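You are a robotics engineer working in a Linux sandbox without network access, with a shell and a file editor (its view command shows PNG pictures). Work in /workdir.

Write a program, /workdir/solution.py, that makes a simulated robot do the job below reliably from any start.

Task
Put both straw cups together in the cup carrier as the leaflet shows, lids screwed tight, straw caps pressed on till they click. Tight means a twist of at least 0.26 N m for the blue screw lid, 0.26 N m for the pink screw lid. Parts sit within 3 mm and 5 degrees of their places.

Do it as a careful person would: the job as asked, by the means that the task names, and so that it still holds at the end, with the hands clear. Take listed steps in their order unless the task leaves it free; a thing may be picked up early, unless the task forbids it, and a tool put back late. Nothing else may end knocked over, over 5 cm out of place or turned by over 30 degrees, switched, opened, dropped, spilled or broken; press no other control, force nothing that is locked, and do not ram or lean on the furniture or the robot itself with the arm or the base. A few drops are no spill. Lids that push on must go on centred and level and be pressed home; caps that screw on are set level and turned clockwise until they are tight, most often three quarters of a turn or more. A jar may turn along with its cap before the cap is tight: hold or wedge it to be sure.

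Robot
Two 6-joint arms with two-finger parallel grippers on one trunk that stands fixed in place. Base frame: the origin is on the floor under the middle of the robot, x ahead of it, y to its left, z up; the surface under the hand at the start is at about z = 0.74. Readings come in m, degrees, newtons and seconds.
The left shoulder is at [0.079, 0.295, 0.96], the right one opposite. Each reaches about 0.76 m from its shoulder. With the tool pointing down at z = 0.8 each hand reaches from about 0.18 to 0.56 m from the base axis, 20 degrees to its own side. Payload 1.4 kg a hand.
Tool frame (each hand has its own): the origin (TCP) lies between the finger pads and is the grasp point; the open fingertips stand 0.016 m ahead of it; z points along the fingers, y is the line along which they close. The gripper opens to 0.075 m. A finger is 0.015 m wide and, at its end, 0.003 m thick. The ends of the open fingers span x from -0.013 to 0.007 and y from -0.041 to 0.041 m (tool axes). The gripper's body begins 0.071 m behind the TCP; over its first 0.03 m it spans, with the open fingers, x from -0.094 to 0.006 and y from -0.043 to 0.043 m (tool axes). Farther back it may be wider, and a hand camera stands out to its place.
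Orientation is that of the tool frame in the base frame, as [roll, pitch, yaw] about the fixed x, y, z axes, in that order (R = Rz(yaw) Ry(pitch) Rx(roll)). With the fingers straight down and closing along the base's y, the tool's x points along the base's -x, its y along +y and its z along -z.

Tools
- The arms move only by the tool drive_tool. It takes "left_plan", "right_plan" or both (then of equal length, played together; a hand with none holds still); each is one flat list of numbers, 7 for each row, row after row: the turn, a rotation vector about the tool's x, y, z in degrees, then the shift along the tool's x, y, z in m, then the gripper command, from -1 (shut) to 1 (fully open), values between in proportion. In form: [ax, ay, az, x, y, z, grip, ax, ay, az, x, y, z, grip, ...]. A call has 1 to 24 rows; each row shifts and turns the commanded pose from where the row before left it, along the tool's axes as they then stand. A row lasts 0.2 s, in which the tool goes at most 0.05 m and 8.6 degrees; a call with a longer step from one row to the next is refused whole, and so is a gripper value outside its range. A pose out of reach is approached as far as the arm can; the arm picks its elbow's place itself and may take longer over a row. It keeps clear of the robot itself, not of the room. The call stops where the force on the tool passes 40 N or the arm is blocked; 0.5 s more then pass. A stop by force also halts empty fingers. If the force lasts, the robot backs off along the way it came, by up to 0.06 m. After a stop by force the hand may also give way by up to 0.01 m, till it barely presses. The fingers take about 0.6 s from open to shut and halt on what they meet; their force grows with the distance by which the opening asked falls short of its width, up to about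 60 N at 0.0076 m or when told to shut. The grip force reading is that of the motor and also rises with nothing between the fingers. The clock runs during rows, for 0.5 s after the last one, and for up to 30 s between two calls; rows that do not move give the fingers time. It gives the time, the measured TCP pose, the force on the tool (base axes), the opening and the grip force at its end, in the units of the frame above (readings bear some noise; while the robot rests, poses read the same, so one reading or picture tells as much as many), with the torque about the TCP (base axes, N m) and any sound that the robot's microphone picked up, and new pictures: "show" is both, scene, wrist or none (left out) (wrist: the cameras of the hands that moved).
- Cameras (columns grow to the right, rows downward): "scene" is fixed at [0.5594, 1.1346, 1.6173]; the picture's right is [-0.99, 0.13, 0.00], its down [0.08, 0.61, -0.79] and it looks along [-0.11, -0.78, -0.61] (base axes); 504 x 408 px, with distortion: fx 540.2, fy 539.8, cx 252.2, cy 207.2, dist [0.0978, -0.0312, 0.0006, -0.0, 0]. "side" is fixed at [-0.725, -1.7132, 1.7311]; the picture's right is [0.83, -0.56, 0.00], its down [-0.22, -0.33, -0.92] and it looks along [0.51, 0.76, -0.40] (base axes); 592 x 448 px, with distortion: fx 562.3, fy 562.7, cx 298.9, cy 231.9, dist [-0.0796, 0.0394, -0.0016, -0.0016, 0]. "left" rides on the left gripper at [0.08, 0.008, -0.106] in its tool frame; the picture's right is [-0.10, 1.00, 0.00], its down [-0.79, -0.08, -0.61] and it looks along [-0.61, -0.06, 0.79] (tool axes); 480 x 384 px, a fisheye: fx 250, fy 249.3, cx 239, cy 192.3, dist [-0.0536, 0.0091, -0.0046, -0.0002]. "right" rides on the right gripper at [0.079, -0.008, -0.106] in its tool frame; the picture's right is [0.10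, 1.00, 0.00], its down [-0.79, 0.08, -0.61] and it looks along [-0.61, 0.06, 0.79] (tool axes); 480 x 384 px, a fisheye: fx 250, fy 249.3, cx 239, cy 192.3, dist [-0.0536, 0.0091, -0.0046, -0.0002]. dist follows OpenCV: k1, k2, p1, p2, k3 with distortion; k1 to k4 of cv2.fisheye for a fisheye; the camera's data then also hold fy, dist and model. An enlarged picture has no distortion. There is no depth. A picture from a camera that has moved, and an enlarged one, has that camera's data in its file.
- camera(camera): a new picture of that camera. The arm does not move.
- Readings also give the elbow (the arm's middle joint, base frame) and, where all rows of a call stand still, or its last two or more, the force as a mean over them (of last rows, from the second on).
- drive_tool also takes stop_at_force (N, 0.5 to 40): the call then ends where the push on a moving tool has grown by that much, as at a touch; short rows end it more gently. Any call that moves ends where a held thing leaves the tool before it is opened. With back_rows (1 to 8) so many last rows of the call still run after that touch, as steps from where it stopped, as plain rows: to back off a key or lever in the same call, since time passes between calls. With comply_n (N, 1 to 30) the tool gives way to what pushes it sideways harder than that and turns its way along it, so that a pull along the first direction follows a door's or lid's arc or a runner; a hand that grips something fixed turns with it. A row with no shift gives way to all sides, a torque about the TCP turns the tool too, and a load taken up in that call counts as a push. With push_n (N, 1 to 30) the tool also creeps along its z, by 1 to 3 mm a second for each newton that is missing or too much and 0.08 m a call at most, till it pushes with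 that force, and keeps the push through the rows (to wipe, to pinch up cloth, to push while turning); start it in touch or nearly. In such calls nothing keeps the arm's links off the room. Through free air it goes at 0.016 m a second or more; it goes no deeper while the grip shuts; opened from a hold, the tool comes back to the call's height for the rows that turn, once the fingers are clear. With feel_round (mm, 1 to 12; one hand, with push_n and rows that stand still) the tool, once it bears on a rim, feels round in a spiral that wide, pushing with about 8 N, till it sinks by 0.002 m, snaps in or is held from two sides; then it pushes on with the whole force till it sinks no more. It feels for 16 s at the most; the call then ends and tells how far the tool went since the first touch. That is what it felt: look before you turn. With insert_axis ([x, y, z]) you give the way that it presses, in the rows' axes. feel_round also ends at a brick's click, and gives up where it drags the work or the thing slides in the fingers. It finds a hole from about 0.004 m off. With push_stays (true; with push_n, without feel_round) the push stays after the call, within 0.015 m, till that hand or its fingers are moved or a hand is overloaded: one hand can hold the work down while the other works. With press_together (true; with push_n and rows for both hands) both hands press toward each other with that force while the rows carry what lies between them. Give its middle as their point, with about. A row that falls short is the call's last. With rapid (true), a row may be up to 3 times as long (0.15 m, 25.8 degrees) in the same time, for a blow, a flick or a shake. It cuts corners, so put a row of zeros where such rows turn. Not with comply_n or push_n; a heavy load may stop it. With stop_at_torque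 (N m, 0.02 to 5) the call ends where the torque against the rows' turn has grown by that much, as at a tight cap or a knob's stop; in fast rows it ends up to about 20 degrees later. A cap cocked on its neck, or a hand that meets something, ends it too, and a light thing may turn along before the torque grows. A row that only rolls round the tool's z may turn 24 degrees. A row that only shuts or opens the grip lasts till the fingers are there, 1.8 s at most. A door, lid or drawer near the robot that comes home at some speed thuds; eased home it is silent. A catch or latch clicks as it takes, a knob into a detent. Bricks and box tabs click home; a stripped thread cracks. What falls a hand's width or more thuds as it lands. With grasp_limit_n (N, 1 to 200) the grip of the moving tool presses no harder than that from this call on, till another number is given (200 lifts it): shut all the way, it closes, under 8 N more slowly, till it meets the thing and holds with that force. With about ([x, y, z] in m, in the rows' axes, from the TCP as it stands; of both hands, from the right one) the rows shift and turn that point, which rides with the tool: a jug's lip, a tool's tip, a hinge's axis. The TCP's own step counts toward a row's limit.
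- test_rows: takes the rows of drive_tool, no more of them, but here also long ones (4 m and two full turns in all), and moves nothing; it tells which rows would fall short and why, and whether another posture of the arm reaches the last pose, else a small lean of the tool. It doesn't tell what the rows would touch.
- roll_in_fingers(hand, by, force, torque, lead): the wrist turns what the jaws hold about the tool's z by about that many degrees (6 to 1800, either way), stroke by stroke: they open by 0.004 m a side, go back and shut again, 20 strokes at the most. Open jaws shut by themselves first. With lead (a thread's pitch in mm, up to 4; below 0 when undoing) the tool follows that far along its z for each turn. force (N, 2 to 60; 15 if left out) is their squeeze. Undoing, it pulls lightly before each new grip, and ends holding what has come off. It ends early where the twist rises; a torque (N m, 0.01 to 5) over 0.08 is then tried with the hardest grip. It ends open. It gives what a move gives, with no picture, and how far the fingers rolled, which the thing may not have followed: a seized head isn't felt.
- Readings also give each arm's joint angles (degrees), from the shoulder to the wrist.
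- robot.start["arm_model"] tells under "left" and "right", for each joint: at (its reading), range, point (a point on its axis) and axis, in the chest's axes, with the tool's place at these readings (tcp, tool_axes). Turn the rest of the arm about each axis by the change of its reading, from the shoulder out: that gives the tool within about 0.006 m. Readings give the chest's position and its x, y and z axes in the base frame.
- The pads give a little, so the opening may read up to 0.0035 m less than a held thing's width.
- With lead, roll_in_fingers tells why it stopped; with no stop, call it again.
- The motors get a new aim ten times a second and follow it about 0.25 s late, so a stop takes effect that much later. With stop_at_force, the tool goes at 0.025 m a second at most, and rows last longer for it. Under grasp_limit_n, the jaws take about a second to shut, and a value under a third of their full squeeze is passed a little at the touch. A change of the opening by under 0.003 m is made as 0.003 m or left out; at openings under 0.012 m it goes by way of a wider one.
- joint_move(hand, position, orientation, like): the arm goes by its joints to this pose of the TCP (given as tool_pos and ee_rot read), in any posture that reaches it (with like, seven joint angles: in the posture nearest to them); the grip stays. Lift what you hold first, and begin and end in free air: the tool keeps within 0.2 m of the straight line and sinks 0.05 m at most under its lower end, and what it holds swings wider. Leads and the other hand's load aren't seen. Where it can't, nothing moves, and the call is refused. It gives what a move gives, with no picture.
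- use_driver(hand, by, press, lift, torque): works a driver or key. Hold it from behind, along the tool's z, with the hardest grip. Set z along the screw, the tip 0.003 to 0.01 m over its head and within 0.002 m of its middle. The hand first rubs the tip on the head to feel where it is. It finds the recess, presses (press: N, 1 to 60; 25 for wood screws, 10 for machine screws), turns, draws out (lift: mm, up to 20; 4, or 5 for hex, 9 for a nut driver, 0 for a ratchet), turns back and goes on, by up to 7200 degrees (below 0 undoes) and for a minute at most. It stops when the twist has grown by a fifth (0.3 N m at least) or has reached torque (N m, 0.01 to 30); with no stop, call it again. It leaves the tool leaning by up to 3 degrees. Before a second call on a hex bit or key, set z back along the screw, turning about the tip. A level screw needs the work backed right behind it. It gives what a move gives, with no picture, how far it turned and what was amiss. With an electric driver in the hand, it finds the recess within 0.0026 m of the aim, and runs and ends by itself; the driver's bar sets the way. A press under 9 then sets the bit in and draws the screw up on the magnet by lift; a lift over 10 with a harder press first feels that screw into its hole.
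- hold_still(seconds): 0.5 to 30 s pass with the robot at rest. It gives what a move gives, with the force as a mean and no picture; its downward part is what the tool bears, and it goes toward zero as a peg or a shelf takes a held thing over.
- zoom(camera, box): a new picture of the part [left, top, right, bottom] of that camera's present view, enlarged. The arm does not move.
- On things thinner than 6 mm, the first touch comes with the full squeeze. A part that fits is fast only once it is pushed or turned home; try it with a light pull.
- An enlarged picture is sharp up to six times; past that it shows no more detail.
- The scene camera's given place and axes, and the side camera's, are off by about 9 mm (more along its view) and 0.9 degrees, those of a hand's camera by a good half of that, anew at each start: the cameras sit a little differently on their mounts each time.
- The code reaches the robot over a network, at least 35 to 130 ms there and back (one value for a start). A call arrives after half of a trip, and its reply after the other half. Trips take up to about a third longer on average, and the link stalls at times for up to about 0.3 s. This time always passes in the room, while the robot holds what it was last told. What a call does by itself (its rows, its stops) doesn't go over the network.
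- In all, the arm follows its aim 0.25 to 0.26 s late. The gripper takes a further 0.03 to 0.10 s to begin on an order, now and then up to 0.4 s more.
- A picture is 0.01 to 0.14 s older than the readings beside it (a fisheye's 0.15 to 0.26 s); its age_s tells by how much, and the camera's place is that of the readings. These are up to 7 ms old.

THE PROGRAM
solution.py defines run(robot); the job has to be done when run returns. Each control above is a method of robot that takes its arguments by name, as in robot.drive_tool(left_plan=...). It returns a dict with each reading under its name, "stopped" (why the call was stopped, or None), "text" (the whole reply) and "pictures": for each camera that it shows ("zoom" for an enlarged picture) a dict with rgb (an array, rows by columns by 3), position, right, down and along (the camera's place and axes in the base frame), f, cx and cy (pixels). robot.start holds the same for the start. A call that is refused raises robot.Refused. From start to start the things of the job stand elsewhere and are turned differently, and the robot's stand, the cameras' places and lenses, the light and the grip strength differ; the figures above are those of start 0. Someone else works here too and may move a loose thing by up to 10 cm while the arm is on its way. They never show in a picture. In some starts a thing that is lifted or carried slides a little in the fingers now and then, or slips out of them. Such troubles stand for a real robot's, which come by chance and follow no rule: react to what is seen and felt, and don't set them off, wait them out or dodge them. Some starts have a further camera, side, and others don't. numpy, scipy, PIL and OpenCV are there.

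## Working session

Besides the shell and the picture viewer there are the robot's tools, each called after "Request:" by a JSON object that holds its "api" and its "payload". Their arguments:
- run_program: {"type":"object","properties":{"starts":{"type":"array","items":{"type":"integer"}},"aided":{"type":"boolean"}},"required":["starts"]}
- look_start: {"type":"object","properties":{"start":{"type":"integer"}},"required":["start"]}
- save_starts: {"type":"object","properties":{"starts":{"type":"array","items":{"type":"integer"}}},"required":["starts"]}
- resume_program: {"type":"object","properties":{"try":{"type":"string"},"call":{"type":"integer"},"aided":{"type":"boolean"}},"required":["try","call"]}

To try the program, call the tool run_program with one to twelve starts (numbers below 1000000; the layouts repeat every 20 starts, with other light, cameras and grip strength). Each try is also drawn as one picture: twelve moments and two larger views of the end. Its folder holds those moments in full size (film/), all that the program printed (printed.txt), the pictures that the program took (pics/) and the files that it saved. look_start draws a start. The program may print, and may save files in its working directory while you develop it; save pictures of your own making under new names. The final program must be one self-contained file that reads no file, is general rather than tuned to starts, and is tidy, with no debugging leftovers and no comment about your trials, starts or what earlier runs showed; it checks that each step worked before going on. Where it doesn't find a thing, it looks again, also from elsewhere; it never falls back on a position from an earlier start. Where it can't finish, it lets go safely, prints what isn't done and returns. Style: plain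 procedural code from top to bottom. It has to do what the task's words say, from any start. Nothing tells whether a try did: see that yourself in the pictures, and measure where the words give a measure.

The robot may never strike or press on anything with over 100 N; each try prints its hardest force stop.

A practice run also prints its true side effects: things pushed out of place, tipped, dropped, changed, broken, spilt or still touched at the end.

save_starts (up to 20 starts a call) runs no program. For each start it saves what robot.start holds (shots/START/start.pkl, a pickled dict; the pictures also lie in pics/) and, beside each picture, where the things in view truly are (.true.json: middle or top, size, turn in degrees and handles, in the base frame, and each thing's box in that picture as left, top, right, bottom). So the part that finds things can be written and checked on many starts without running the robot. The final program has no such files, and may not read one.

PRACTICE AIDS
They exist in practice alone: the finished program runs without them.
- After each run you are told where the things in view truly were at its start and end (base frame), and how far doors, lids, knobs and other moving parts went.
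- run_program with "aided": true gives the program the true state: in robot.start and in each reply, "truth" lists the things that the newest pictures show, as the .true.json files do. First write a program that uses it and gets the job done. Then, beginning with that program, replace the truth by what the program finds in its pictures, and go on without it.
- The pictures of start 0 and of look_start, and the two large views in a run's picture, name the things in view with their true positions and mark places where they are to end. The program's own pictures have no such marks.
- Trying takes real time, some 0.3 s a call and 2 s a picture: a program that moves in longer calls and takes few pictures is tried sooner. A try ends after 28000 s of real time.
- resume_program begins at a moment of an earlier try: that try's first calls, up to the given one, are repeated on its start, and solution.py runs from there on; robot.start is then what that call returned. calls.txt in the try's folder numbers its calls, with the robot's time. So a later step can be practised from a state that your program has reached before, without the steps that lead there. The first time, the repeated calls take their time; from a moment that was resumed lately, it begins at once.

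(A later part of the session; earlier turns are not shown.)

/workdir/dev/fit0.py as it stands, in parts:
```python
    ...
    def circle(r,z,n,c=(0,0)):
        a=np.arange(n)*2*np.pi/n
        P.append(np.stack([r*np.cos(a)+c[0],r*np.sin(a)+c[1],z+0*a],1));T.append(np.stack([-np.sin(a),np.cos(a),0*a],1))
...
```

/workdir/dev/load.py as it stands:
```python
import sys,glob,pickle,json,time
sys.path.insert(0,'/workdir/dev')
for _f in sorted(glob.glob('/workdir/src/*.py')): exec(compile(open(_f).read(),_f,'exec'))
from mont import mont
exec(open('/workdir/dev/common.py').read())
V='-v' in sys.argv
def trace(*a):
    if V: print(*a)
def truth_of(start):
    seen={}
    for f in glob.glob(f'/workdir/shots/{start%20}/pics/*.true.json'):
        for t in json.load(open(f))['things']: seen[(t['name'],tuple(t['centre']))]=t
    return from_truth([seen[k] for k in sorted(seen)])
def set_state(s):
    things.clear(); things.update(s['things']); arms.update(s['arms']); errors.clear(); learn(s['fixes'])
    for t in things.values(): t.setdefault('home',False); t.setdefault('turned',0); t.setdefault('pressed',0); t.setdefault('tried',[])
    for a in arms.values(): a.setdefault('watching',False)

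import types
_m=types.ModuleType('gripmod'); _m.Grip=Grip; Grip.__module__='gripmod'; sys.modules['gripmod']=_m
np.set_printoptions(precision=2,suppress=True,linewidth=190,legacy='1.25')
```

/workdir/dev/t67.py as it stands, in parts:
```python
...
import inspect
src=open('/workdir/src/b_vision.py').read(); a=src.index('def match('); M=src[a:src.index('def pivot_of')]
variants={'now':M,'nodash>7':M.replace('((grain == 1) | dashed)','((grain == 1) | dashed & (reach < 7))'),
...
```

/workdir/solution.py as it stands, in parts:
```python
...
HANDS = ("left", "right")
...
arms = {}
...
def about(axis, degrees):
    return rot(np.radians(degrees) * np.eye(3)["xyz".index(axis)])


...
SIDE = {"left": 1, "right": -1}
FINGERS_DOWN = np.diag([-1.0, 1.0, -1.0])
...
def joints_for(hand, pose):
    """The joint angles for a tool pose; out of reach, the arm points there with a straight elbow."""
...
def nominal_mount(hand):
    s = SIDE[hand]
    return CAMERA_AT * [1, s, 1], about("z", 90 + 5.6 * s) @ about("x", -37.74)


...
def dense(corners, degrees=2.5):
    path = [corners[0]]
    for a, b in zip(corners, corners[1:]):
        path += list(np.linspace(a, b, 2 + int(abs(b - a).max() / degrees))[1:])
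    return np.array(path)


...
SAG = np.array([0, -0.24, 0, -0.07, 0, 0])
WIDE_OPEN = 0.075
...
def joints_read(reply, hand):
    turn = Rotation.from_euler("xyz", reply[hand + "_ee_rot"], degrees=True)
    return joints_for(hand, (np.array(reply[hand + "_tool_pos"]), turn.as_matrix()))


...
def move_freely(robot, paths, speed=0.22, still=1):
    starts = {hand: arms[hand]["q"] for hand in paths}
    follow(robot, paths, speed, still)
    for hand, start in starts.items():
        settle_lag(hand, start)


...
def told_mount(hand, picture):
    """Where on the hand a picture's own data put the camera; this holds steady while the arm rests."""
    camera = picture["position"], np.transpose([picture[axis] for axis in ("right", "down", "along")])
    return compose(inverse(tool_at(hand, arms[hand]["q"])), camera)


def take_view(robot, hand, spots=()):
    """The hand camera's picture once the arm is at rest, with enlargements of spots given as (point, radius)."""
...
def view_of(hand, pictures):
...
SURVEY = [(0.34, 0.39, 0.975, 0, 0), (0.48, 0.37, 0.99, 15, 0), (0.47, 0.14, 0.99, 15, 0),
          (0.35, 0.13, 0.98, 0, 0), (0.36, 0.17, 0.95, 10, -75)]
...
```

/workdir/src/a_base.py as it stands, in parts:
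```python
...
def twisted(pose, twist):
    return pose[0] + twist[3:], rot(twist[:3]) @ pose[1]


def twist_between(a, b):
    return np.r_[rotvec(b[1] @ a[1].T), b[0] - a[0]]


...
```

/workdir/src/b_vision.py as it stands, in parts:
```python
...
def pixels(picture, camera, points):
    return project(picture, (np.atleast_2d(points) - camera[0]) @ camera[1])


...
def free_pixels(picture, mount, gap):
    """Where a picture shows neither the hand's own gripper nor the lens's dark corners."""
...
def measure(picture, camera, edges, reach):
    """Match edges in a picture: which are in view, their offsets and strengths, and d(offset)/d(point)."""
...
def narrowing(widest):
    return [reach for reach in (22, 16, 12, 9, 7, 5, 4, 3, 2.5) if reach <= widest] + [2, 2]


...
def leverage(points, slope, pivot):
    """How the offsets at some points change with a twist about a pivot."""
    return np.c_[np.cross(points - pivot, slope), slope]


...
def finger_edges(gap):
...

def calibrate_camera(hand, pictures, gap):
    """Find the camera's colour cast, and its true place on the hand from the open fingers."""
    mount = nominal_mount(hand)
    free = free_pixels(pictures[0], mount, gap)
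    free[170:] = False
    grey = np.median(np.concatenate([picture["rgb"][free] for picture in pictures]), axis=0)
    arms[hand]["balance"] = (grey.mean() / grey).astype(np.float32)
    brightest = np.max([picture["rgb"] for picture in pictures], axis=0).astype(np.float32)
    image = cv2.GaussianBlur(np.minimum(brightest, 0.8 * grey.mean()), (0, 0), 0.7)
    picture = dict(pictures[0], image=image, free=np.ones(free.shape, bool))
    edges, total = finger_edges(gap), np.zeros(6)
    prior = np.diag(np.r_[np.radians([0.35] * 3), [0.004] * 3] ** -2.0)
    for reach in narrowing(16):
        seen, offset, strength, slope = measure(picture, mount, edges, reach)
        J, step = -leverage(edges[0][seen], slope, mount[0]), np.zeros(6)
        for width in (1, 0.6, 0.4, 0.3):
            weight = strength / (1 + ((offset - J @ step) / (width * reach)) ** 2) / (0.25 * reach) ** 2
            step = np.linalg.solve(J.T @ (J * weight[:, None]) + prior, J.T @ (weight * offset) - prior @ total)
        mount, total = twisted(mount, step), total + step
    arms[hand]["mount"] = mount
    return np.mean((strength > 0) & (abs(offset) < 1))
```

View /workdir/v/s.jpg

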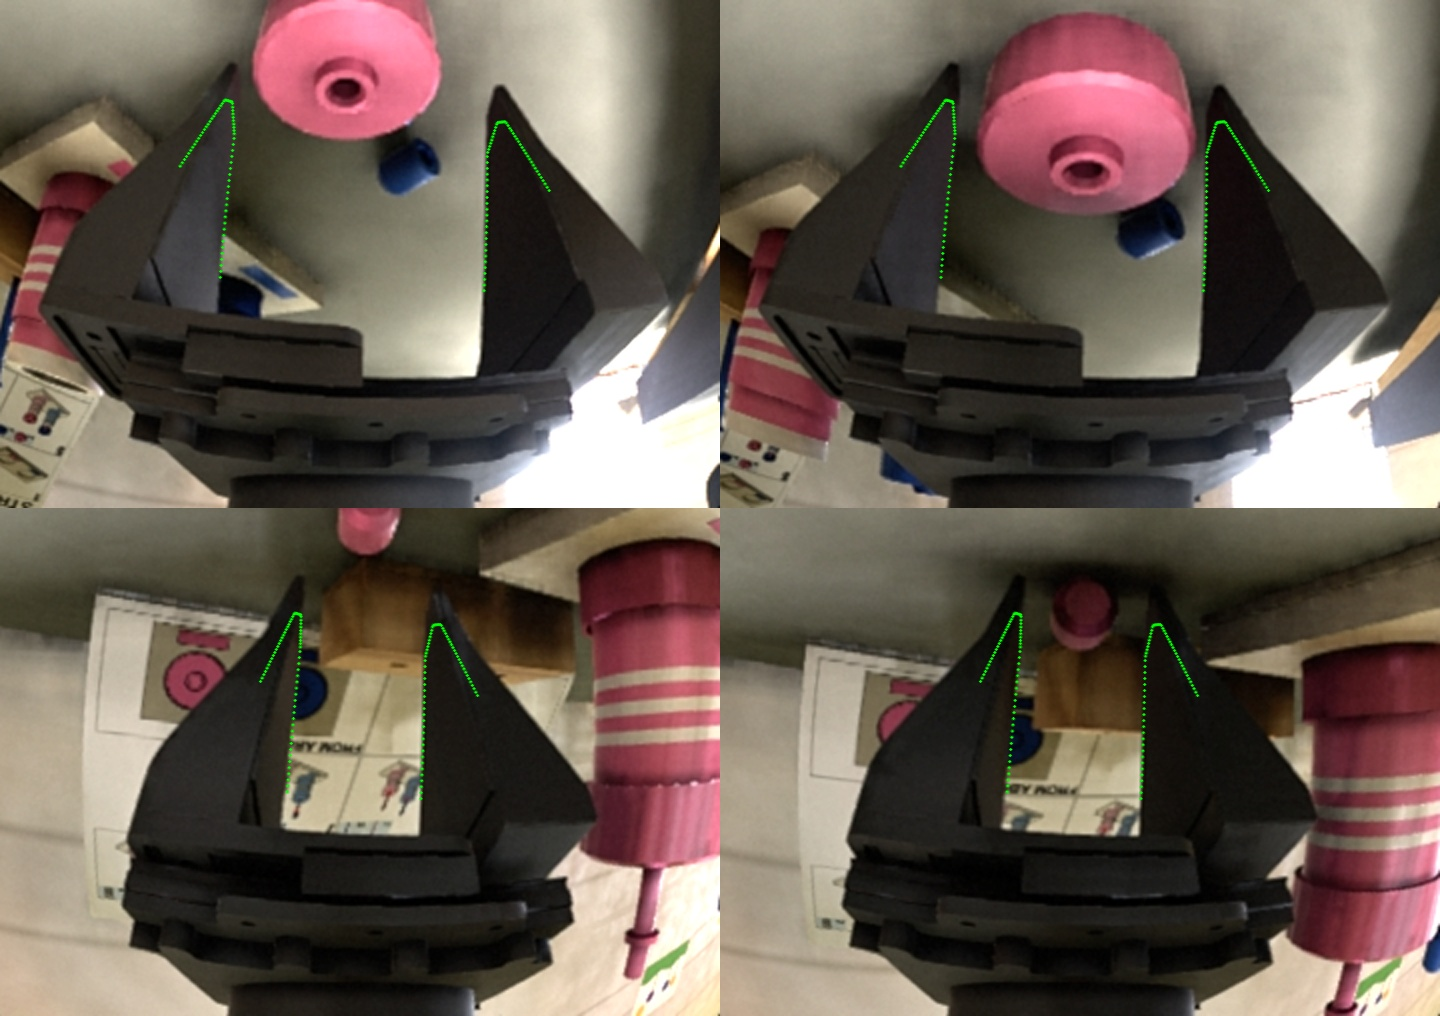

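```bash
cd /workdir; cat dev/mk.sh; cat dev/e18.py; cp -r src src_v9b 2>/dev/null; cat > dev/e20.py <<'E'
def run(robot):
    for hand in HANDS:
        q = joints_read(robot.start, hand)
        arms[hand] = dict(q=q, aim=q + SAG, lag=np.zeros(6), travel=np.zeros(6), gap=WIDE_OPEN, grip=1.0,
                          mount=nominal_mount(hand), watching=False)
        arms[hand]["told"] = told_mount(hand, robot.start["pictures"][hand])
    views = [view_of(hand, [robot.start["pictures"][hand]]) for hand in HANDS]
    for x, y, z, tip, turn in SURVEY:
        goals = {hand: (np.array([x, y * SIDE[hand], z]), about("z", turn * SIDE[hand]) @ about("y", -tip) @ FINGERS_DOWN) for hand in HANDS}
        move_freely(robot, {hand: dense([arms[hand]["q"], joints_for(hand, goals[hand])]) for hand in HANDS}, still=2)
        views += [take_view(robot, hand) for hand in HANDS]
    pickle.dump((views,arms),open('survey.pkl','wb'))
E
dev/mk.sh dev/e20.py; tail -5 solution.py; ls runs/*/survey*.pkl 2>/dev/null | wc -l
```

```text
#!/bin/bash
# dev build: mk.sh [experiment]
cd /workdir; cat src/*.py dev/hook.py $1 > solution.py; echo "run = guarded(run)" >> solution.py; python3 -m py_compile solution.py
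_persist=persist
def persist(robot,name,step):
    if 'basket' in name: raise Trouble('dev stop')
    return _persist(robot,name,step)
DEV['limit']=420
        goals = {hand: (np.array([x, y * SIDE[hand], z]), about("z", turn * SIDE[hand]) @ about("y", -tip) @ FINGERS_DOWN) for hand in HANDS}
        move_freely(robot, {hand: dense([arms[hand]["q"], joints_for(hand, goals[hand])]) for hand in HANDS}, still=2)
        views += [take_view(robot, hand) for hand in HANDS]
    pickle.dump((views,arms),open('survey.pkl','wb'))
run = guarded(run)
20
```

Request:
{"api": "run_program", "payload": {"starts": [56,48,66,58,52,46,200,201,202,203,204,205], "aided": true}}

```text
start 56: the program ran to its end; ended at 14 s after 15 calls; force stops 0; side effects: none; picture: runs/035_start56/film.png
truly, at the start (base frame, m): cup carrier middle [0.452, -0.04, 0.748], turned -90.0 degrees; blue bumper middle [0.393, 0.33, 0.756], turned -70.0 degrees; blue cup middle [0.556, 0.048, 0.787], turned -96.0 degrees; fruit basket middle [0.515, 0.202, 0.779], turned 159.0 degrees; blue straw middle [0.571, -0.068, 0.81], turned 7.0 degrees; pink bumper middle [0.398, -0.279, 0.756], turned -83.0 degrees; pink cup middle [0.575, -0.298, 0.787], turned -153.0 degrees; fruit basket middle [0.536, -0.412, 0.779], turned -100.0 degrees; pink straw middle [0.578, -0.128, 0.81], turned 7.0 degrees; blue screw lid middle [0.295, 0.052, 0.755], turned 130.0 degrees; blue straw cap middle [0.306, -0.056, 0.749], turned -157.0 degrees; pink screw lid middle [0.303, -0.127, 0.755], turned 172.0 degrees; pink straw cap middle [0.501, -0.187, 0.749], turned 23.0 degrees; straw stand middle [0.574, -0.098, 0.76], turned -83.0 degrees
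truly, at the end (base frame, m): cup carrier middle [0.452, -0.04, 0.748], turned -90.0 degrees; blue bumper middle [0.393, 0.33, 0.756], turned -70.0 degrees; blue cup middle [0.556, 0.048, 0.787], turned -96.0 degrees; fruit basket middle [0.515, 0.202, 0.779], turned 159.0 degrees; blue straw middle [0.571, -0.068, 0.81], turned 7.0 degrees; pink bumper middle [0.398, -0.279, 0.756], turned -83.0 degrees; pink cup middle [0.575, -0.298, 0.787], turned -153.0 degrees; fruit basket middle [0.536, -0.412, 0.779], turned -100.0 degrees; pink straw middle [0.578, -0.128, 0.81], turned 7.0 degrees; blue screw lid middle [0.295, 0.052, 0.755], turned 130.0 degrees; blue straw cap middle [0.306, -0.056, 0.749], turned -157.0 degrees; pink screw lid middle [0.303, -0.127, 0.755], turned 172.0 degrees; pink straw cap middle [0.501, -0.187, 0.749], turned 23.0 degrees; straw stand middle [0.574, -0.098, 0.76], turned -83.0 degrees; leaflet middle [0.774, -0.066, 0.873], turned -91.0 degrees
[15 13s] real 20

start 48: the program ran to its end; ended at 14 s after 15 calls; force stops 0; side effects: none; picture: runs/035_start48/film.png
truly, at the start (base frame, m): cup carrier middle [0.352, 0.001, 0.748], turned 11.0 degrees; blue bumper middle [0.326, 0.211, 0.756], turned 115.0 degrees; blue cup middle [0.509, 0.173, 0.787], turned 122.0 degrees; fruit basket middle [0.51, 0.31, 0.779], turned 39.0 degrees; blue straw middle [0.571, 0.066, 0.81], turned 2.0 degrees; pink bumper middle [0.458, -0.164, 0.756], turned 170.0 degrees; pink cup middle [0.601, -0.11, 0.787], turned -156.0 degrees; fruit basket middle [0.594, -0.224, 0.779], turned 2.0 degrees; pink straw middle [0.572, 0.006, 0.81], turned 2.0 degrees; blue screw lid middle [0.395, 0.425, 0.755], turned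 12.0 degrees; blue straw cap middle [0.462, 0.432, 0.749], turned 107.0 degrees; pink screw lid middle [0.321, -0.153, 0.755], turned 57.0 degrees; pink straw cap middle [0.591, -0.333, 0.749], turned -80.0 degrees; straw stand middle [0.572, 0.036, 0.76], turned -88.0 degrees
truly, at the end (base frame, m): cup carrier middle [0.352, 0.001, 0.748], turned 11.0 degrees; blue bumper middle [0.326, 0.211, 0.756], turned 115.0 degrees; blue cup middle [0.509, 0.173, 0.787], turned 122.0 degrees; fruit basket middle [0.51, 0.31, 0.779], turned 39.0 degrees; blue straw middle [0.571, 0.066, 0.81], turned 2.0 degrees; pink bumper middle [0.458, -0.164, 0.756], turned 170.0 degrees; pink cup middle [0.601, -0.11, 0.787], turned -156.0 degrees; fruit basket middle [0.594, -0.224, 0.779], turned 2.0 degrees; pink straw middle [0.572, 0.006, 0.81], turned 2.0 degrees; blue screw lid middle [0.395, 0.425, 0.755], turned 12.0 degrees; blue straw cap middle [0.462, 0.432, 0.749], turned 107.0 degrees; pink screw lid middle [0.321, -0.153, 0.755], turned 57.0 degrees; pink straw cap middle [0.591, -0.333, 0.749], turned -80.0 degrees; straw stand middle [0.572, 0.036, 0.76], turned -88.0 degrees
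[15 14s] real 19

start 66: the program ran to its end; ended at 12 s after 15 calls; force stops 0; side effects: none; picture: runs/035_start66/film.png
truly, at the start (base frame, m): cup carrier middle [0.32, -0.143, 0.748], turned -121.0 degrees; blue bumper middle [0.503, 0.133, 0.756], turned 116.0 degrees; blue cup middle [0.614, -0.022, 0.787], turned -85.0 degrees; fruit basket middle [0.304, 0.034, 0.779], turned -144.0 degrees; blue straw middle [0.532, -0.097, 0.81], turned 0.0 degrees; pink bumper middle [0.428, -0.318, 0.756], turned 32.0 degrees; pink cup middle [0.568, -0.269, 0.787], turned 7.0 degrees; fruit basket middle [0.467, -0.232, 0.779], turned -71.0 degrees; pink straw middle [0.532, -0.157, 0.81], turned 0.0 degrees; blue screw lid middle [0.41, 0.145, 0.755], turned 66.0 degrees; blue straw cap middle [0.59, 0.068, 0.749], turned -8.0 degrees; pink screw lid middle [0.613, -0.427, 0.755], turned 53.0 degrees; pink straw cap middle [0.487, -0.493, 0.749], turned -83.0 degrees; straw stand middle [0.532, -0.127, 0.76], turned -90.0 degrees
truly, at the end (base frame, m): cup carrier middle [0.32, -0.143, 0.748], turned -121.0 degrees; blue bumper middle [0.503, 0.133, 0.756], turned 116.0 degrees; blue cup middle [0.614, -0.022, 0.787], turned -85.0 degrees; fruit basket middle [0.304, 0.034, 0.779], turned -144.0 degrees; blue straw middle [0.532, -0.097, 0.81], turned 0.0 degrees; pink bumper middle [0.428, -0.318, 0.756], turned 32.0 degrees; pink cup middle [0.568, -0.269, 0.787], turned 7.0 degrees; fruit basket middle [0.467, -0.232, 0.779], turned -71.0 degrees; pink straw middle [0.532, -0.157, 0.81], turned 0.0 degrees; blue screw lid middle [0.41, 0.145, 0.755], turned 66.0 degrees; blue straw cap middle [0.59, 0.068, 0.749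], turned -8.0 degrees; pink screw lid middle [0.613, -0.427, 0.755], turned 53.0 degrees; pink straw cap middle [0.487, -0.493, 0.749], turned -83.0 degrees; straw stand middle [0.532, -0.127, 0.76], turned -90.0 degrees; leaflet middle [0.785, -0.12, 0.873], turned -90.0 degrees
[15 12s] real 18

start 58: the program ran to its end; ended at 14 s after 15 calls; force stops 0; side effects: none; picture: runs/035_start58/film.png
truly, at the start (base frame, m): cup carrier middle [0.446, -0.008, 0.748], turned -94.0 degrees; blue bumper middle [0.404, 0.277, 0.756], turned 14.0 degrees; blue cup middle [0.441, -0.167, 0.787], turned 106.0 degrees; fruit basket middle [0.581, 0.248, 0.779], turned -59.0 degrees; blue straw middle [0.59, -0.103, 0.81], turned -14.0 degrees; pink bumper middle [0.316, 0.045, 0.756], turned 179.0 degrees; pink cup middle [0.342, -0.235, 0.787], turned 98.0 degrees; fruit basket middle [0.503, -0.441, 0.779], turned -145.0 degrees; pink straw middle [0.576, -0.161, 0.81], turned -14.0 degrees; blue screw lid middle [0.586, 0.07, 0.755], turned -71.0 degrees; blue straw cap middle [0.506, 0.194, 0.749], turned 30.0 degrees; pink screw lid middle [0.502, -0.295, 0.755], turned 164.0 degrees; pink straw cap middle [0.35, -0.379, 0.749], turned -50.0 degrees; straw stand middle [0.583, -0.132, 0.76], turned -104.0 degrees
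truly, at the end (base frame, m): cup carrier middle [0.446, -0.008, 0.748], turned -94.0 degrees; blue bumper middle [0.404, 0.277, 0.756], turned 14.0 degrees; blue cup middle [0.441, -0.167, 0.787], turned 106.0 degrees; fruit basket middle [0.581, 0.248, 0.779], turned -59.0 degrees; blue straw middle [0.59, -0.103, 0.81], turned -14.0 degrees; pink bumper middle [0.316, 0.045, 0.756], turned 179.0 degrees; pink cup middle [0.342, -0.235, 0.787], turned 98.0 degrees; fruit basket middle [0.503, -0.441, 0.779], turned -145.0 degrees; pink straw middle [0.576, -0.161, 0.81], turned -14.0 degrees; blue screw lid middle [0.586, 0.07, 0.755], turned -71.0 degrees; blue straw cap middle [0.506, 0.194, 0.749], turned 30.0 degrees; pink screw lid middle [0.502, -0.295, 0.755], turned 164.0 degrees; pink straw cap middle [0.35, -0.379, 0.749], turned -50.0 degrees; straw stand middle [0.583, -0.132, 0.76], turned -104.0 degrees; leaflet middle [0.777, -0.069, 0.873], turned -86.0 degrees
[15 14s] real 18

start 52: the program ran to its end; ended at 13 s after 15 calls; force stops 0; side effects: none; picture: runs/035_start52/film.png
truly, at the start (base frame, m): cup carrier middle [0.345, -0.158, 0.748], turned -85.0 degrees; blue bumper middle [0.28, 0.054, 0.756], turned 9.0 degrees; blue cup middle [0.603, 0.061, 0.787], turned -41.0 degrees; fruit basket middle [0.492, 0.267, 0.779], turned 10.0 degrees; blue straw middle [0.488, -0.1, 0.81], turned 20.0 degrees; pink bumper middle [0.537, -0.251, 0.756], turned -8.0 degrees; pink cup middle [0.473, -0.352, 0.787], turned 23.0 degrees; fruit basket middle [0.623, -0.46, 0.779], turned -6.0 degrees; pink straw middle [0.508, -0.157, 0.81], turned 20.0 degrees; blue screw lid middle [0.402, 0.07, 0.755], turned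 -45.0 degrees; blue straw cap middle [0.49, -0.023, 0.749], turned -78.0 degrees; pink screw lid middle [0.383, -0.351, 0.755], turned 175.0 degrees; pink straw cap middle [0.643, -0.27, 0.749], turned -89.0 degrees; straw stand middle [0.498, -0.129, 0.76], turned -70.0 degrees
truly, at the end (base frame, m): cup carrier middle [0.345, -0.158, 0.748], turned -85.0 degrees; blue bumper middle [0.28, 0.054, 0.756], turned 9.0 degrees; blue cup middle [0.603, 0.061, 0.787], turned -41.0 degrees; fruit basket middle [0.492, 0.267, 0.779], turned 10.0 degrees; blue straw middle [0.488, -0.1, 0.81], turned 20.0 degrees; pink bumper middle [0.537, -0.251, 0.756], turned -8.0 degrees; pink cup middle [0.473, -0.352, 0.787], turned 23.0 degrees; fruit basket middle [0.623, -0.46, 0.779], turned -6.0 degrees; pink straw middle [0.508, -0.157, 0.81], turned 20.0 degrees; blue screw lid middle [0.402, 0.07, 0.755], turned -45.0 degrees; blue straw cap middle [0.49, -0.023, 0.749], turned -78.0 degrees; pink screw lid middle [0.383, -0.351, 0.755], turned 175.0 degrees; pink straw cap middle [0.643, -0.27, 0.749], turned -89.0 degrees; straw stand middle [0.498, -0.129, 0.76], turned -70.0 degrees; leaflet middle [0.778, -0.11, 0.873], turned -86.0 degrees
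[15 13s] real 20

start 46: the program ran to its end; ended at 13 s after 15 calls; force stops 0; side effects: none; picture: runs/035_start46/film.png
truly, at the start (base frame, m): cup carrier middle [0.32, -0.143, 0.748], turned -121.0 degrees; blue bumper middle [0.503, 0.133, 0.756], turned 116.0 degrees; blue cup middle [0.614, -0.022, 0.787], turned -85.0 degrees; fruit basket middle [0.304, 0.034, 0.779], turned -144.0 degrees; blue straw middle [0.532, -0.097, 0.81], turned 0.0 degrees; pink bumper middle [0.428, -0.318, 0.756], turned 32.0 degrees; pink cup middle [0.568, -0.269, 0.787], turned 7.0 degrees; fruit basket middle [0.467, -0.232, 0.779], turned -71.0 degrees; pink straw middle [0.532, -0.157, 0.81], turned 0.0 degrees; blue screw lid middle [0.41, 0.145, 0.755], turned 66.0 degrees; blue straw cap middle [0.59, 0.068, 0.749], turned -8.0 degrees; pink screw lid middle [0.613, -0.427, 0.755], turned 53.0 degrees; pink straw cap middle [0.487, -0.493, 0.749], turned -83.0 degrees; straw stand middle [0.532, -0.127, 0.76], turned -90.0 degrees
truly, at the end (base frame, m): cup carrier middle [0.32, -0.143, 0.748], turned -121.0 degrees; blue bumper middle [0.503, 0.133, 0.756], turned 116.0 degrees; blue cup middle [0.614, -0.022, 0.787], turned -85.0 degrees; fruit basket middle [0.304, 0.034, 0.779], turned -144.0 degrees; blue straw middle [0.532, -0.097, 0.81], turned 0.0 degrees; pink bumper middle [0.428, -0.318, 0.756], turned 32.0 degrees; pink cup middle [0.568, -0.269, 0.787], turned 7.0 degrees; fruit basket middle [0.467, -0.232, 0.779], turned -71.0 degrees; pink straw middle [0.532, -0.157, 0.81], turned 0.0 degrees; blue screw lid middle [0.41, 0.145, 0.755], turned 66.0 degrees; blue straw cap middle [0.59, 0.068, 0.749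], turned -8.0 degrees; pink screw lid middle [0.613, -0.427, 0.755], turned 53.0 degrees; pink straw cap middle [0.487, -0.493, 0.749], turned -83.0 degrees; straw stand middle [0.532, -0.127, 0.76], turned -90.0 degrees; leaflet middle [0.785, -0.12, 0.873], turned -90.0 degrees
[15 13s] real 20

start 200: the program ran to its end; ended at 13 s after 15 calls; force stops 0; side effects: none; picture: runs/035_start200/film.png
truly, at the start (base frame, m): cup carrier middle [0.38, -0.088, 0.748], turned 172.0 degrees; blue bumper middle [0.427, 0.312, 0.756], turned 15.0 degrees; blue cup middle [0.524, 0.31, 0.787], turned -95.0 degrees; fruit basket middle [0.603, 0.244, 0.779], turned -90.0 degrees; blue straw middle [0.591, 0.023, 0.81], turned 10.0 degrees; pink bumper middle [0.591, -0.183, 0.756], turned -31.0 degrees; pink cup middle [0.488, 0.089, 0.787], turned -71.0 degrees; fruit basket middle [0.548, -0.292, 0.779], turned -79.0 degrees; pink straw middle [0.601, -0.037, 0.81], turned 10.0 degrees; blue screw lid middle [0.594, 0.437, 0.755], turned -153.0 degrees; blue straw cap middle [0.314, 0.149, 0.749], turned 17.0 degrees; pink screw lid middle [0.396, -0.393, 0.755], turned -80.0 degrees; pink straw cap middle [0.412, 0.016, 0.749], turned -76.0 degrees; straw stand middle [0.596, -0.007, 0.76], turned -80.0 degrees
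truly, at the end (base frame, m): cup carrier middle [0.38, -0.088, 0.748], turned 172.0 degrees; blue bumper middle [0.427, 0.312, 0.756], turned 15.0 degrees; blue cup middle [0.524, 0.31, 0.787], turned -95.0 degrees; fruit basket middle [0.603, 0.244, 0.779], turned -90.0 degrees; blue straw middle [0.591, 0.023, 0.81], turned 10.0 degrees; pink bumper middle [0.591, -0.183, 0.756], turned -31.0 degrees; pink cup middle [0.488, 0.089, 0.787], turned -71.0 degrees; fruit basket middle [0.548, -0.292, 0.779], turned -79.0 degrees; pink straw middle [0.601, -0.037, 0.81], turned 10.0 degrees; blue screw lid middle [0.594, 0.437, 0.755], turned -153.0 degrees; blue straw cap middle [0.314, 0.149, 0.749], turned 17.0 degrees; pink screw lid middle [0.396, -0.393, 0.755], turned -80.0 degrees; pink straw cap middle [0.412, 0.016, 0.749], turned -76.0 degrees; straw stand middle [0.596, -0.007, 0.76], turned -80.0 degrees; leaflet middle [0.756, -0.01, 0.873], turned -89.0 degrees
[15 13s] real 18

start 201: the program ran to its end; ended at 13 s after 15 calls; force stops 0; side effects: none; picture: runs/035_start201/film.png
truly, at the start (base frame, m): cup carrier middle [0.406, 0.04, 0.748], turned -17.0 degrees; blue bumper middle [0.489, 0.303, 0.756], turned 67.0 degrees; blue cup middle [0.38, 0.373, 0.787], turned 87.0 degrees; fruit basket middle [0.535, 0.192, 0.779], turned 84.0 degrees; blue straw middle [0.599, 0.028, 0.81], turned 9.0 degrees; pink bumper middle [0.607, -0.158, 0.756], turned -136.0 degrees; pink cup middle [0.486, -0.137, 0.787], turned 23.0 degrees; fruit basket middle [0.606, -0.324, 0.779], turned 139.0 degrees; pink straw middle [0.608, -0.032, 0.81], turned 9.0 degrees; blue screw lid middle [0.631, 0.143, 0.755], turned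 -156.0 degrees; blue straw cap middle [0.531, 0.44, 0.749], turned 55.0 degrees; pink screw lid middle [0.294, -0.274, 0.755], turned -70.0 degrees; pink straw cap middle [0.446, -0.283, 0.749], turned 45.0 degrees; straw stand middle [0.603, -0.002, 0.76], turned -81.0 degrees
truly, at the end (base frame, m): cup carrier middle [0.406, 0.04, 0.748], turned -17.0 degrees; blue bumper middle [0.489, 0.303, 0.756], turned 67.0 degrees; blue cup middle [0.38, 0.373, 0.787], turned 87.0 degrees; fruit basket middle [0.535, 0.192, 0.779], turned 84.0 degrees; blue straw middle [0.599, 0.028, 0.81], turned 9.0 degrees; pink bumper middle [0.607, -0.158, 0.756], turned -136.0 degrees; pink cup middle [0.486, -0.137, 0.787], turned 23.0 degrees; fruit basket middle [0.606, -0.324, 0.779], turned 139.0 degrees; pink straw middle [0.608, -0.032, 0.81], turned 9.0 degrees; blue screw lid middle [0.631, 0.143, 0.755], turned -156.0 degrees; blue straw cap middle [0.531, 0.44, 0.749], turned 55.0 degrees; pink screw lid middle [0.294, -0.274, 0.755], turned -70.0 degrees; pink straw cap middle [0.446, -0.283, 0.749], turned 45.0 degrees; straw stand middle [0.603, -0.002, 0.76], turned -81.0 degrees
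[15 13s] real 21

start 202: the program ran to its end; ended at 12 s after 15 calls; force stops 0; side effects: none; picture: runs/035_start202/film.png
truly, at the start (base frame, m): cup carrier middle [0.424, -0.114, 0.748], turned -2.0 degrees; blue bumper middle [0.259, -0.053, 0.756], turned 142.0 degrees; blue cup middle [0.567, -0.008, 0.787], turned -79.0 degrees; fruit basket middle [0.404, 0.004, 0.779], turned -142.0 degrees; blue straw middle [0.612, -0.106, 0.81], turned 3.0 degrees; pink bumper middle [0.454, -0.239, 0.756], turned -73.0 degrees; pink cup middle [0.433, -0.333, 0.787], turned 56.0 degrees; fruit basket middle [0.666, -0.36, 0.779], turned -141.0 degrees; pink straw middle [0.615, -0.166, 0.81], turned 3.0 degrees; blue screw lid middle [0.412, 0.166, 0.755], turned -122.0 degrees; blue straw cap middle [0.601, 0.249, 0.749], turned -159.0 degrees; pink screw lid middle [0.575, -0.327, 0.755], turned -104.0 degrees; pink straw cap middle [0.524, -0.215, 0.749], turned -100.0 degrees; straw stand middle [0.614, -0.136, 0.76], turned -87.0 degrees
truly, at the end (base frame, m): cup carrier middle [0.424, -0.114, 0.748], turned -2.0 degrees; blue bumper middle [0.259, -0.053, 0.756], turned 142.0 degrees; blue cup middle [0.567, -0.008, 0.787], turned -79.0 degrees; fruit basket middle [0.404, 0.004, 0.779], turned -142.0 degrees; blue straw middle [0.612, -0.106, 0.81], turned 3.0 degrees; pink bumper middle [0.454, -0.239, 0.756], turned -73.0 degrees; pink cup middle [0.433, -0.333, 0.787], turned 56.0 degrees; fruit basket middle [0.666, -0.36, 0.779], turned -141.0 degrees; pink straw middle [0.615, -0.166, 0.81], turned 3.0 degrees; blue screw lid middle [0.412, 0.166, 0.755], turned -122.0 degrees; blue straw cap middle [0.601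, 0.249, 0.749], turned -159.0 degrees; pink screw lid middle [0.575, -0.327, 0.755], turned -104.0 degrees; pink straw cap middle [0.524, -0.215, 0.749], turned -100.0 degrees; straw stand middle [0.614, -0.136, 0.76], turned -87.0 degrees; leaflet middle [0.78, -0.089, 0.873], turned -93.0 degrees
[15 12s] real 18

start 203: the program ran to its end; ended at 13 s after 15 calls; force stops 0; side effects: none; picture: runs/035_start203/film.png
truly, at the start (base frame, m): cup carrier middle [0.537, 0.113, 0.748], turned 81.0 degrees; blue bumper middle [0.281, -0.122, 0.756], turned 36.0 degrees; blue cup middle [0.7, 0.179, 0.787], turned -87.0 degrees; fruit basket middle [0.423, 0.032, 0.779], turned 52.0 degrees; blue straw middle [0.56, -0.051, 0.81], turned 3.0 degrees; pink bumper middle [0.422, -0.105, 0.756], turned -164.0 degrees; pink cup middle [0.374, -0.506, 0.787], turned 40.0 degrees; fruit basket middle [0.587, -0.459, 0.779], turned 176.0 degrees; pink straw middle [0.562, -0.111, 0.81], turned 3.0 degrees; blue screw lid middle [0.323, -0.001, 0.755], turned -92.0 degrees; blue straw cap middle [0.574, 0.355, 0.749], turned -110.0 degrees; pink screw lid middle [0.359, -0.232, 0.755], turned 168.0 degrees; pink straw cap middle [0.547, -0.28, 0.749], turned 133.0 degrees; straw stand middle [0.561, -0.081, 0.76], turned -87.0 degrees
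truly, at the end (base frame, m): cup carrier middle [0.537, 0.113, 0.748], turned 81.0 degrees; blue bumper middle [0.281, -0.122, 0.756], turned 36.0 degrees; blue cup middle [0.7, 0.179, 0.787], turned -87.0 degrees; fruit basket middle [0.423, 0.032, 0.779], turned 52.0 degrees; blue straw middle [0.56, -0.051, 0.81], turned 3.0 degrees; pink bumper middle [0.422, -0.105, 0.756], turned -164.0 degrees; pink cup middle [0.374, -0.506, 0.787], turned 40.0 degrees; fruit basket middle [0.587, -0.459, 0.779], turned 176.0 degrees; pink straw middle [0.562, -0.111, 0.81], turned 3.0 degrees; blue screw lid middle [0.323, -0.001, 0.755], turned -92.0 degrees; blue straw cap middle [0.574, 0.355, 0.749], turned -110.0 degrees; pink screw lid middle [0.359, -0.232, 0.755], turned 168.0 degrees; pink straw cap middle [0.547, -0.28, 0.749], turned 133.0 degrees; straw stand middle [0.561, -0.081, 0.76], turned -87.0 degrees; leaflet middle [0.761, -0.138, 0.873], turned -91.0 degrees
[15 13s] real 19

start 204: the program ran to its end; ended at 14 s after 15 calls; force stops 0; side effects: none; picture: runs/035_start204/film.png
truly, at the start (base frame, m): cup carrier middle [0.31, -0.115, 0.748], turned -76.0 degrees; blue bumper middle [0.557, 0.044, 0.756], turned -40.0 degrees; blue cup middle [0.495, 0.16, 0.787], turned 47.0 degrees; fruit basket middle [0.357, 0.058, 0.779], turned 23.0 degrees; blue straw middle [0.461, -0.091, 0.81], turned -24.0 degrees; pink bumper middle [0.489, -0.531, 0.756], turned -108.0 degrees; pink cup middle [0.496, -0.353, 0.787], turned -47.0 degrees; fruit basket middle [0.565, -0.202, 0.779], turned -106.0 degrees; pink straw middle [0.437, -0.146, 0.81], turned -24.0 degrees; blue screw lid middle [0.481, 0.332, 0.755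], turned -152.0 degrees; blue straw cap middle [0.333, 0.125, 0.749], turned 173.0 degrees; pink screw lid middle [0.341, -0.284, 0.755], turned 74.0 degrees; pink straw cap middle [0.457, -0.275, 0.749], turned -161.0 degrees; straw stand middle [0.449, -0.119, 0.76], turned -114.0 degrees; leaflet middle [0.759, -0.142, 0.873], turned -96.0 degrees
truly, at the end (base frame, m): cup carrier middle [0.31, -0.115, 0.748], turned -76.0 degrees; blue bumper middle [0.557, 0.044, 0.756], turned -40.0 degrees; blue cup middle [0.495, 0.16, 0.787], turned 47.0 degrees; fruit basket middle [0.357, 0.058, 0.779], turned 23.0 degrees; blue straw middle [0.461, -0.091, 0.81], turned -24.0 degrees; pink bumper middle [0.489, -0.531, 0.756], turned -108.0 degrees; pink cup middle [0.496, -0.353, 0.787], turned -47.0 degrees; fruit basket middle [0.565, -0.202, 0.779], turned -106.0 degrees; pink straw middle [0.437, -0.146, 0.81], turned -24.0 degrees; blue screw lid middle [0.481, 0.332, 0.755], turned -152.0 degrees; blue straw cap middle [0.333, 0.125, 0.749], turned 173.0 degrees; pink screw lid middle [0.341, -0.284, 0.755], turned 74.0 degrees; pink straw cap middle [0.457, -0.275, 0.749], turned -161.0 degrees; straw stand middle [0.449, -0.119, 0.76], turned -114.0 degrees; leaflet middle [0.759, -0.142, 0.873], turned -96.0 degrees
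[15 13s] real 18

start 205: the program ran to its end; ended at 14 s after 15 calls; force stops 0; side effects: none; picture: runs/035_start205/film.png
truly, at the start (base frame, m): cup carrier middle [0.452, -0.14, 0.748], turned -90.0 degrees; blue bumper middle [0.394, 0.027, 0.756], turned 171.0 degrees; blue cup middle [0.245, -0.013, 0.787], turned -27.0 degrees; fruit basket middle [0.591, 0.222, 0.779], turned -90.0 degrees; blue straw middle [0.555, -0.178, 0.81], turned 13.0 degrees; pink bumper middle [0.392, -0.474, 0.756], turned 13.0 degrees; pink cup middle [0.494, -0.336, 0.787], turned -178.0 degrees; fruit basket middle [0.351, -0.365, 0.779], turned -154.0 degrees; pink straw middle [0.569, -0.237, 0.81], turned 13.0 degrees; blue screw lid middle [0.434, 0.191, 0.755], turned 141.0 degrees; blue straw cap middle [0.594, -0.058, 0.749], turned 21.0 degrees; pink screw lid middle [0.32, -0.282, 0.755], turned -159.0 degrees; pink straw cap middle [0.717, -0.339, 0.749], turned 11.0 degrees; straw stand middle [0.562, -0.208, 0.76], turned -77.0 degrees
truly, at the end (base frame, m): cup carrier middle [0.452, -0.14, 0.748], turned -90.0 degrees; blue bumper middle [0.394, 0.027, 0.756], turned 171.0 degrees; blue cup middle [0.245, -0.013, 0.787], turned -27.0 degrees; fruit basket middle [0.591, 0.222, 0.779], turned -90.0 degrees; blue straw middle [0.555, -0.178, 0.81], turned 13.0 degrees; pink bumper middle [0.392, -0.474, 0.756], turned 13.0 degrees; pink cup middle [0.494, -0.336, 0.787], turned -178.0 degrees; fruit basket middle [0.351, -0.365, 0.779], turned -154.0 degrees; pink straw middle [0.569, -0.237, 0.81], turned 13.0 degrees; blue screw lid middle [0.434, 0.191, 0.755], turned 141.0 degrees; blue straw cap middle [0.594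, -0.058, 0.749], turned 21.0 degrees; pink screw lid middle [0.32, -0.282, 0.755], turned -159.0 degrees; pink straw cap middle [0.717, -0.339, 0.749], turned 11.0 degrees; straw stand middle [0.562, -0.208, 0.76], turned -77.0 degrees; leaflet middle [0.749, -0.025, 0.873], turned -95.0 degrees
[15 14s] real 20
```

```bash
cd /workdir; export OMP_NUM_THREADS=1 OPENBLAS_NUM_THREADS=1; ls runs/*/survey*.pkl | sed 's/runs.//; s/.survey.pkl//' | tr '\n' ' '; cat > dev/t83.py <<'E'
exec(open('/workdir/dev/t29.py').read())
def surveys():
    for f in sorted(glob.glob('/workdir/runs/*/survey*.pkl')):
        d=pickle.load(open(f,'rb'))
        if f.split('/')[-2].startswith('035'):
            for h in HANDS: yield f.split('/')[-2]+h[0],h,[v['raw'][0] for v in d[0] if v['hand']==h]
        else:
            yield f,type(d),(d[0] if not isinstance(d,dict) else d)
if __name__=='__main__':
  for a,b,c in surveys():
    if not isinstance(b,str): print(a,b,type(c),list(c.keys())[:30] if isinstance(c,dict) else len(c)); break
E
python3 dev/t83.py; ls -la runs/*/survey*.pkl | head -3
```

```text
015_start20 015_start21 016_start22 016_start23 016_start24 016_start25 016_start26 016_start27 016_start28 016_start29 016_start30 016_start31 017_start32 017_start33 017_start34 017_start35 017_start36 017_start37 017_start38 017_start39 035_start200 035_start201 035_start202 035_start203 035_start204 035_start205 035_start46 035_start48 035_start52 035_start56 035_start58 035_start66 /workdir/runs/015_start20/survey.pkl <class 'dict'> <class 'dict'> ['views', 'arms', 'truth', 'start']
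-rw-r--r-- 1 agent agent 6976271 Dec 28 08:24 runs/015_start20/survey.pkl
-rw-r--r-- 1 agent agent 6976128 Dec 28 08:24 runs/015_start21/survey.pkl
-rw-r--r-- 1 agent agent 8086760 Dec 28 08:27 runs/016_start22/survey.pkl
```

```bash
cd /workdir; export OMP_NUM_THREADS=1 OPENBLAS_NUM_THREADS=1; cat > dev/t83.py <<'E'
exec(open('/workdir/dev/t29.py').read())
def surveys():
    for f in sorted(glob.glob('/workdir/runs/*/survey*.pkl')):
        d=pickle.load(open(f,'rb')); vs=d['views'] if isinstance(d,dict) else d[0]
        for h in HANDS: yield f.split('/')[-2].split('start')[1]+h[0],h,[v['raw'][0] for v in vs if v['hand']==h]
def overlay(pics,m,label,img=None):
    b=np.max([p['rgb'] for p in pics],axis=0) if img is None else img
    im=cv2.convertScaleAbs(b[140:290,100:380,::-1].copy(),alpha=1.2)
    for u in pixels(pics[0],m,finger_edges(WIDE_OPEN)[0]): cv2.circle(im,tuple(np.round((u-[100,140])*16).astype(int)),6,(0,255,0),-1,cv2.LINE_AA,4)
    cv2.putText(im,label,(90,140),0,.45,(0,0,255),1); return im
def sheet(ims,n=6):
    ims=list(ims)
    while len(ims)%n: ims.append(0*ims[0])
    cv2.imwrite('/workdir/v/s.jpg',np.vstack([np.hstack(ims[i:i+n]) for i in range(0,len(ims),n)]))
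E
cat > dev/t84.py <<'E'
exec(open('/workdir/dev/t83.py').read())
ims=[];R=[]
for name,h,pics in surveys():
    arms[h]={}
    q=calibrate_camera(h,pics,WIDE_OPEN); m=arms[h]['mount']; d=twist_between(nominal_mount(h),m)
    R.append((q,name,len(pics),np.r_[np.degrees(d[:3]),1000*d[3:]].round(1),overlay(pics,m,f'{name} {q:.2f}')))
R.sort(key=lambda r:r[0])
for r in R[:8]: print(round(r[0],2),*r[1:4])
print(np.round([r[0] for r in R],2)); print(np.std([r[3] for r in R],axis=0),np.mean([r[3] for r in R],axis=0))
sheet([r[4] for r in R[:12]],4)
E
python3 dev/t84.py
```

```text
0.58 56r 6 [-0.6  0.4 -0.3  6.  -4.   9.4]
0.97 22r 6 [-0.3 -0.1 -0.1 -4.1 -2.1  2.4]
0.98 27r 6 [ 0.4  0.1 -0.1  5.   0.1 -1.3]
0.98 26r 6 [-0.7  0.3  0.4  1.5  2.8 -0.4]
0.98 34l 6 [-0.5  0.5 -0.3  5.2  0.7 -3.5]
0.98 37l 6 [-0.3  0.   0.2  3.8 -0.3 -3.8]
0.98 46r 6 [-0.6 -0.4  0.2 -6.8 -3.1  6.8]
0.99 22l 6 [-0.4 -0.   0.2  0.2  3.1  3.8]
[0.58 0.97 0.98 0.98 0.98 0.98 0.98 0.99 0.99 0.99 0.99 0.99 0.99 0.99 0.99 1.   1.   1.   1.   1.   1.   1.   1.   1.   1.   1.   1.   1.   1.   1.   1.   1.   1.   1.   1.   1.   1.
 1.   1.   1.   1.   1.   1.   1.   1.   1.   1.   1.   1.   1.   1.   1.   1.   1.   1.   1.   1.   1.   1.   1.   1.   1.   1.   1.  ]
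[0.29 0.19 0.25 4.72 3.19 5.1 ] [-0.16  0.03 -0.02  0.34  0.3  -0.51]
```

View /workdir/v/s.jpg

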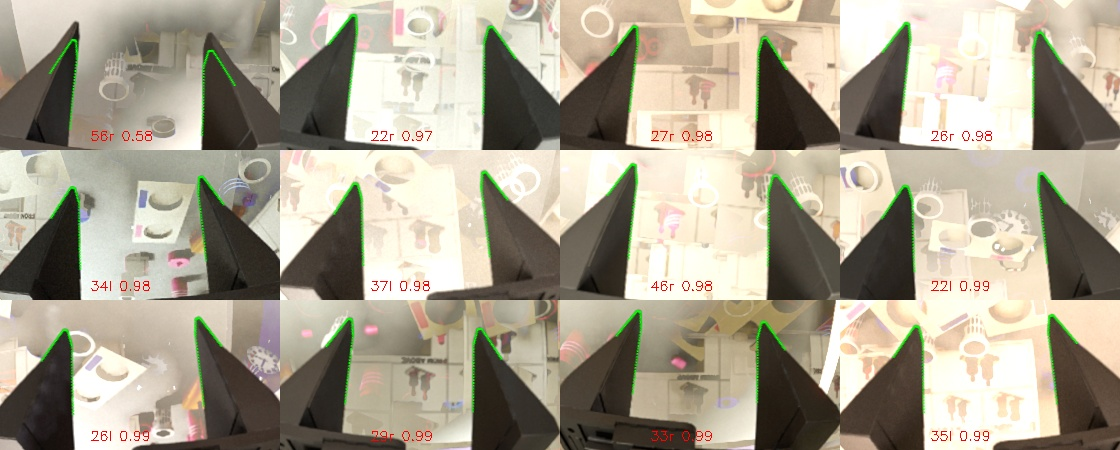

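```bash
cd /workdir; export OMP_NUM_THREADS=1 OPENBLAS_NUM_THREADS=1; python3 - <<'E'
exec(open('/tmp/ed.py').read())
s=open('src/b_vision.py').read()
i=s.index('def calibrate_camera')
s=s[:i]+'''def fit_fingers(picture, mount, shift):
    """Fit a camera's place to the outline of its open fingers, starting from a shift of it. Returns the fit's merit and the place."""
    edges, total = finger_edges(WIDE_OPEN), np.r_[0, 0, 0, mount[1] @ shift]
    prior = np.diag(np.r_[np.radians([0.35] * 3), [0.004] * 3] ** -2.0)
    mount = twisted(mount, total)
    for reach in narrowing(12):
        seen, offset, strength, slope = measure(picture, mount, edges, reach)
        J, step = -leverage(edges[0][seen], slope, mount[0]), np.zeros(6)
        for width in (1, 0.6, 0.4, 0.3):
            weight = strength / (1 + ((offset - J @ step) / (width * reach)) ** 2) / (0.25 * reach) ** 2
            step = np.linalg.solve(J.T @ (J * weight[:, None]) + prior, J.T @ (weight * offset) - prior @ total)
        mount, total = twisted(mount, step), total + step
    return np.mean(strength * (abs(offset) < 1)) - total @ prior @ total / 500, mount


def calibrate_camera(hand, pictures):
    """Find a camera's colour cast, and its true place on the hand. Returns whether the fingers show as they should."""
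    mount, fits = nominal_mount(hand), []
    free = free_pixels(pictures[0], mount, WIDE_OPEN)
    free[170:] = False
    grey = np.median(np.concatenate([picture["rgb"][free] for picture in pictures]), axis=0)
    arms[hand]["balance"] = (grey.mean() / grey).astype(np.float32)
    for image in np.percentile([picture["rgb"] for picture in pictures], (100, 60), axis=0):
        image = cv2.GaussianBlur(np.minimum(image, 0.8 * grey.mean()).astype(np.float32), (0, 0), 0.7)
        picture = dict(pictures[0], image=image, free=np.ones(free.shape, bool))
        fits += [fit_fingers(picture, mount, np.array([right, down, 0]) / 1000) for right in (-6, 0, 6) for down in (-12, -6, 0, 6, 12)]
    score, arms[hand]["mount"] = max(fits, key=lambda option: option[0])
    trace("camera", hand, round(score, 2), 1000 * (arms[hand]["mount"][0] - mount[0]))
    LAST["fits"] = fits  # dev
    return score > 0.8
'''
open('src/b_vision.py','w').write(s)
E
cat > dev/t84.py <<'E'
exec(open('/workdir/dev/t83.py').read())
ims=[];R=[];t0=time.time()
for name,h,pics in surveys():
    arms[h]={}
    calibrate_camera(h,pics); m=arms[h]['mount']; d=twist_between(nominal_mount(h),m); F=LAST['fits']
    q=max(f[0] for f in F)
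    tip=np.array([[0,0,.015]]); off=lambda f: np.abs(pixels(pics[0],f[1],finger_edges(WIDE_OPEN)[0])-pixels(pics[0],m,finger_edges(WIDE_OPEN)[0])).max()
    good=[off(f)<1.5 for f in F]; wrong=max([f[0] for f,g in zip(F,good) if not g],default=0)
    spread=1000*np.max([np.linalg.norm(f[1][0]-m[0]) for f,g in zip(F,good) if g])
    R.append((q,name,sum(good[:15]),sum(good[15:]),round(max(f[0] for f in F[:15]),2),round(max(f[0] for f in F[15:]),2),'wrong',round(wrong,2),'spread',round(spread,1),np.r_[np.degrees(d[:3]),1000*d[3:]].round(1),overlay(pics,m,f'{name} {q:.2f}')))
R.sort(key=lambda r:r[0]); print((time.time()-t0)/len(R))
for r in R[:10]: print(round(r[0],2),*r[1:-1])
print('closest wrong',sorted([(round(r[0]-r[7],2),r[1]) for r in R])[:6]); print('spread',np.sort([r[9] for r in R])[::-6]); print('fewest good',sorted([(r[2]+r[3],r[1]) for r in R])[:5])
sheet([r[-1] for r in R[:12]],4)
E
python3 dev/t84.py
```

```text
0.4273996166884899
0.97 25r 15 15 0.97 0.97 wrong 0 spread 1.0 [ 0.4  0.1 -0.1 -8.4 -2.6 11. ]
0.97 48l 14 14 0.97 0.97 wrong 0.5 spread 0.7 [ -0.1  -0.1   0.1 -11.5   2.8   8.6]
0.98 28r 15 14 0.98 0.97 wrong 0.09 spread 0.9 [-0.3  0.1 -0.3  8.7  6.9 -7.2]
0.98 202r 15 7 0.98 0.98 wrong 0.54 spread 1.2 [-0.2 -0.1  0.3 10.9 -0.9 -7. ]
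0.98 202l 11 11 0.98 0.97 wrong 0.59 spread 1.8 [ 0.8 -0.   0.3  1.3  1.8 -8.1]
0.98 66r 15 14 0.98 0.98 wrong 0.23 spread 0.9 [-0.5  0.   0.1  9.7 -0.3 -7.1]
0.98 46r 13 10 0.97 0.98 wrong 0.51 spread 0.9 [-0.6 -0.3 -0.1 -7.1 -3.7  6.4]
0.98 58r 15 15 0.98 0.98 wrong 0 spread 1.4 [-0.4  0.1  0.2 10.5 -3.5 -0.7]
0.98 33r 13 12 0.98 0.98 wrong 0.47 spread 0.2 [  0.2  -0.1  -0.2   0.3  -0.8 -11.5]
0.98 23l 10 10 0.98 0.98 wrong 0.12 spread 0.6 [ 0.1  0.1 -0.3 -7.5 -7.9  3.7]
closest wrong [(0.06, '56r'), (0.39, '202l'), (0.42, '203l'), (0.43, '29r'), (0.43, '34l'), (0.44, '202r')]
spread [1.8 1.2 1.  0.9 0.8 0.7 0.7 0.7 0.6 0.5 0.2]
fewest good [(13, '56r'), (20, '205l'), (20, '23l'), (20, '29r'), (22, '202l')]
```

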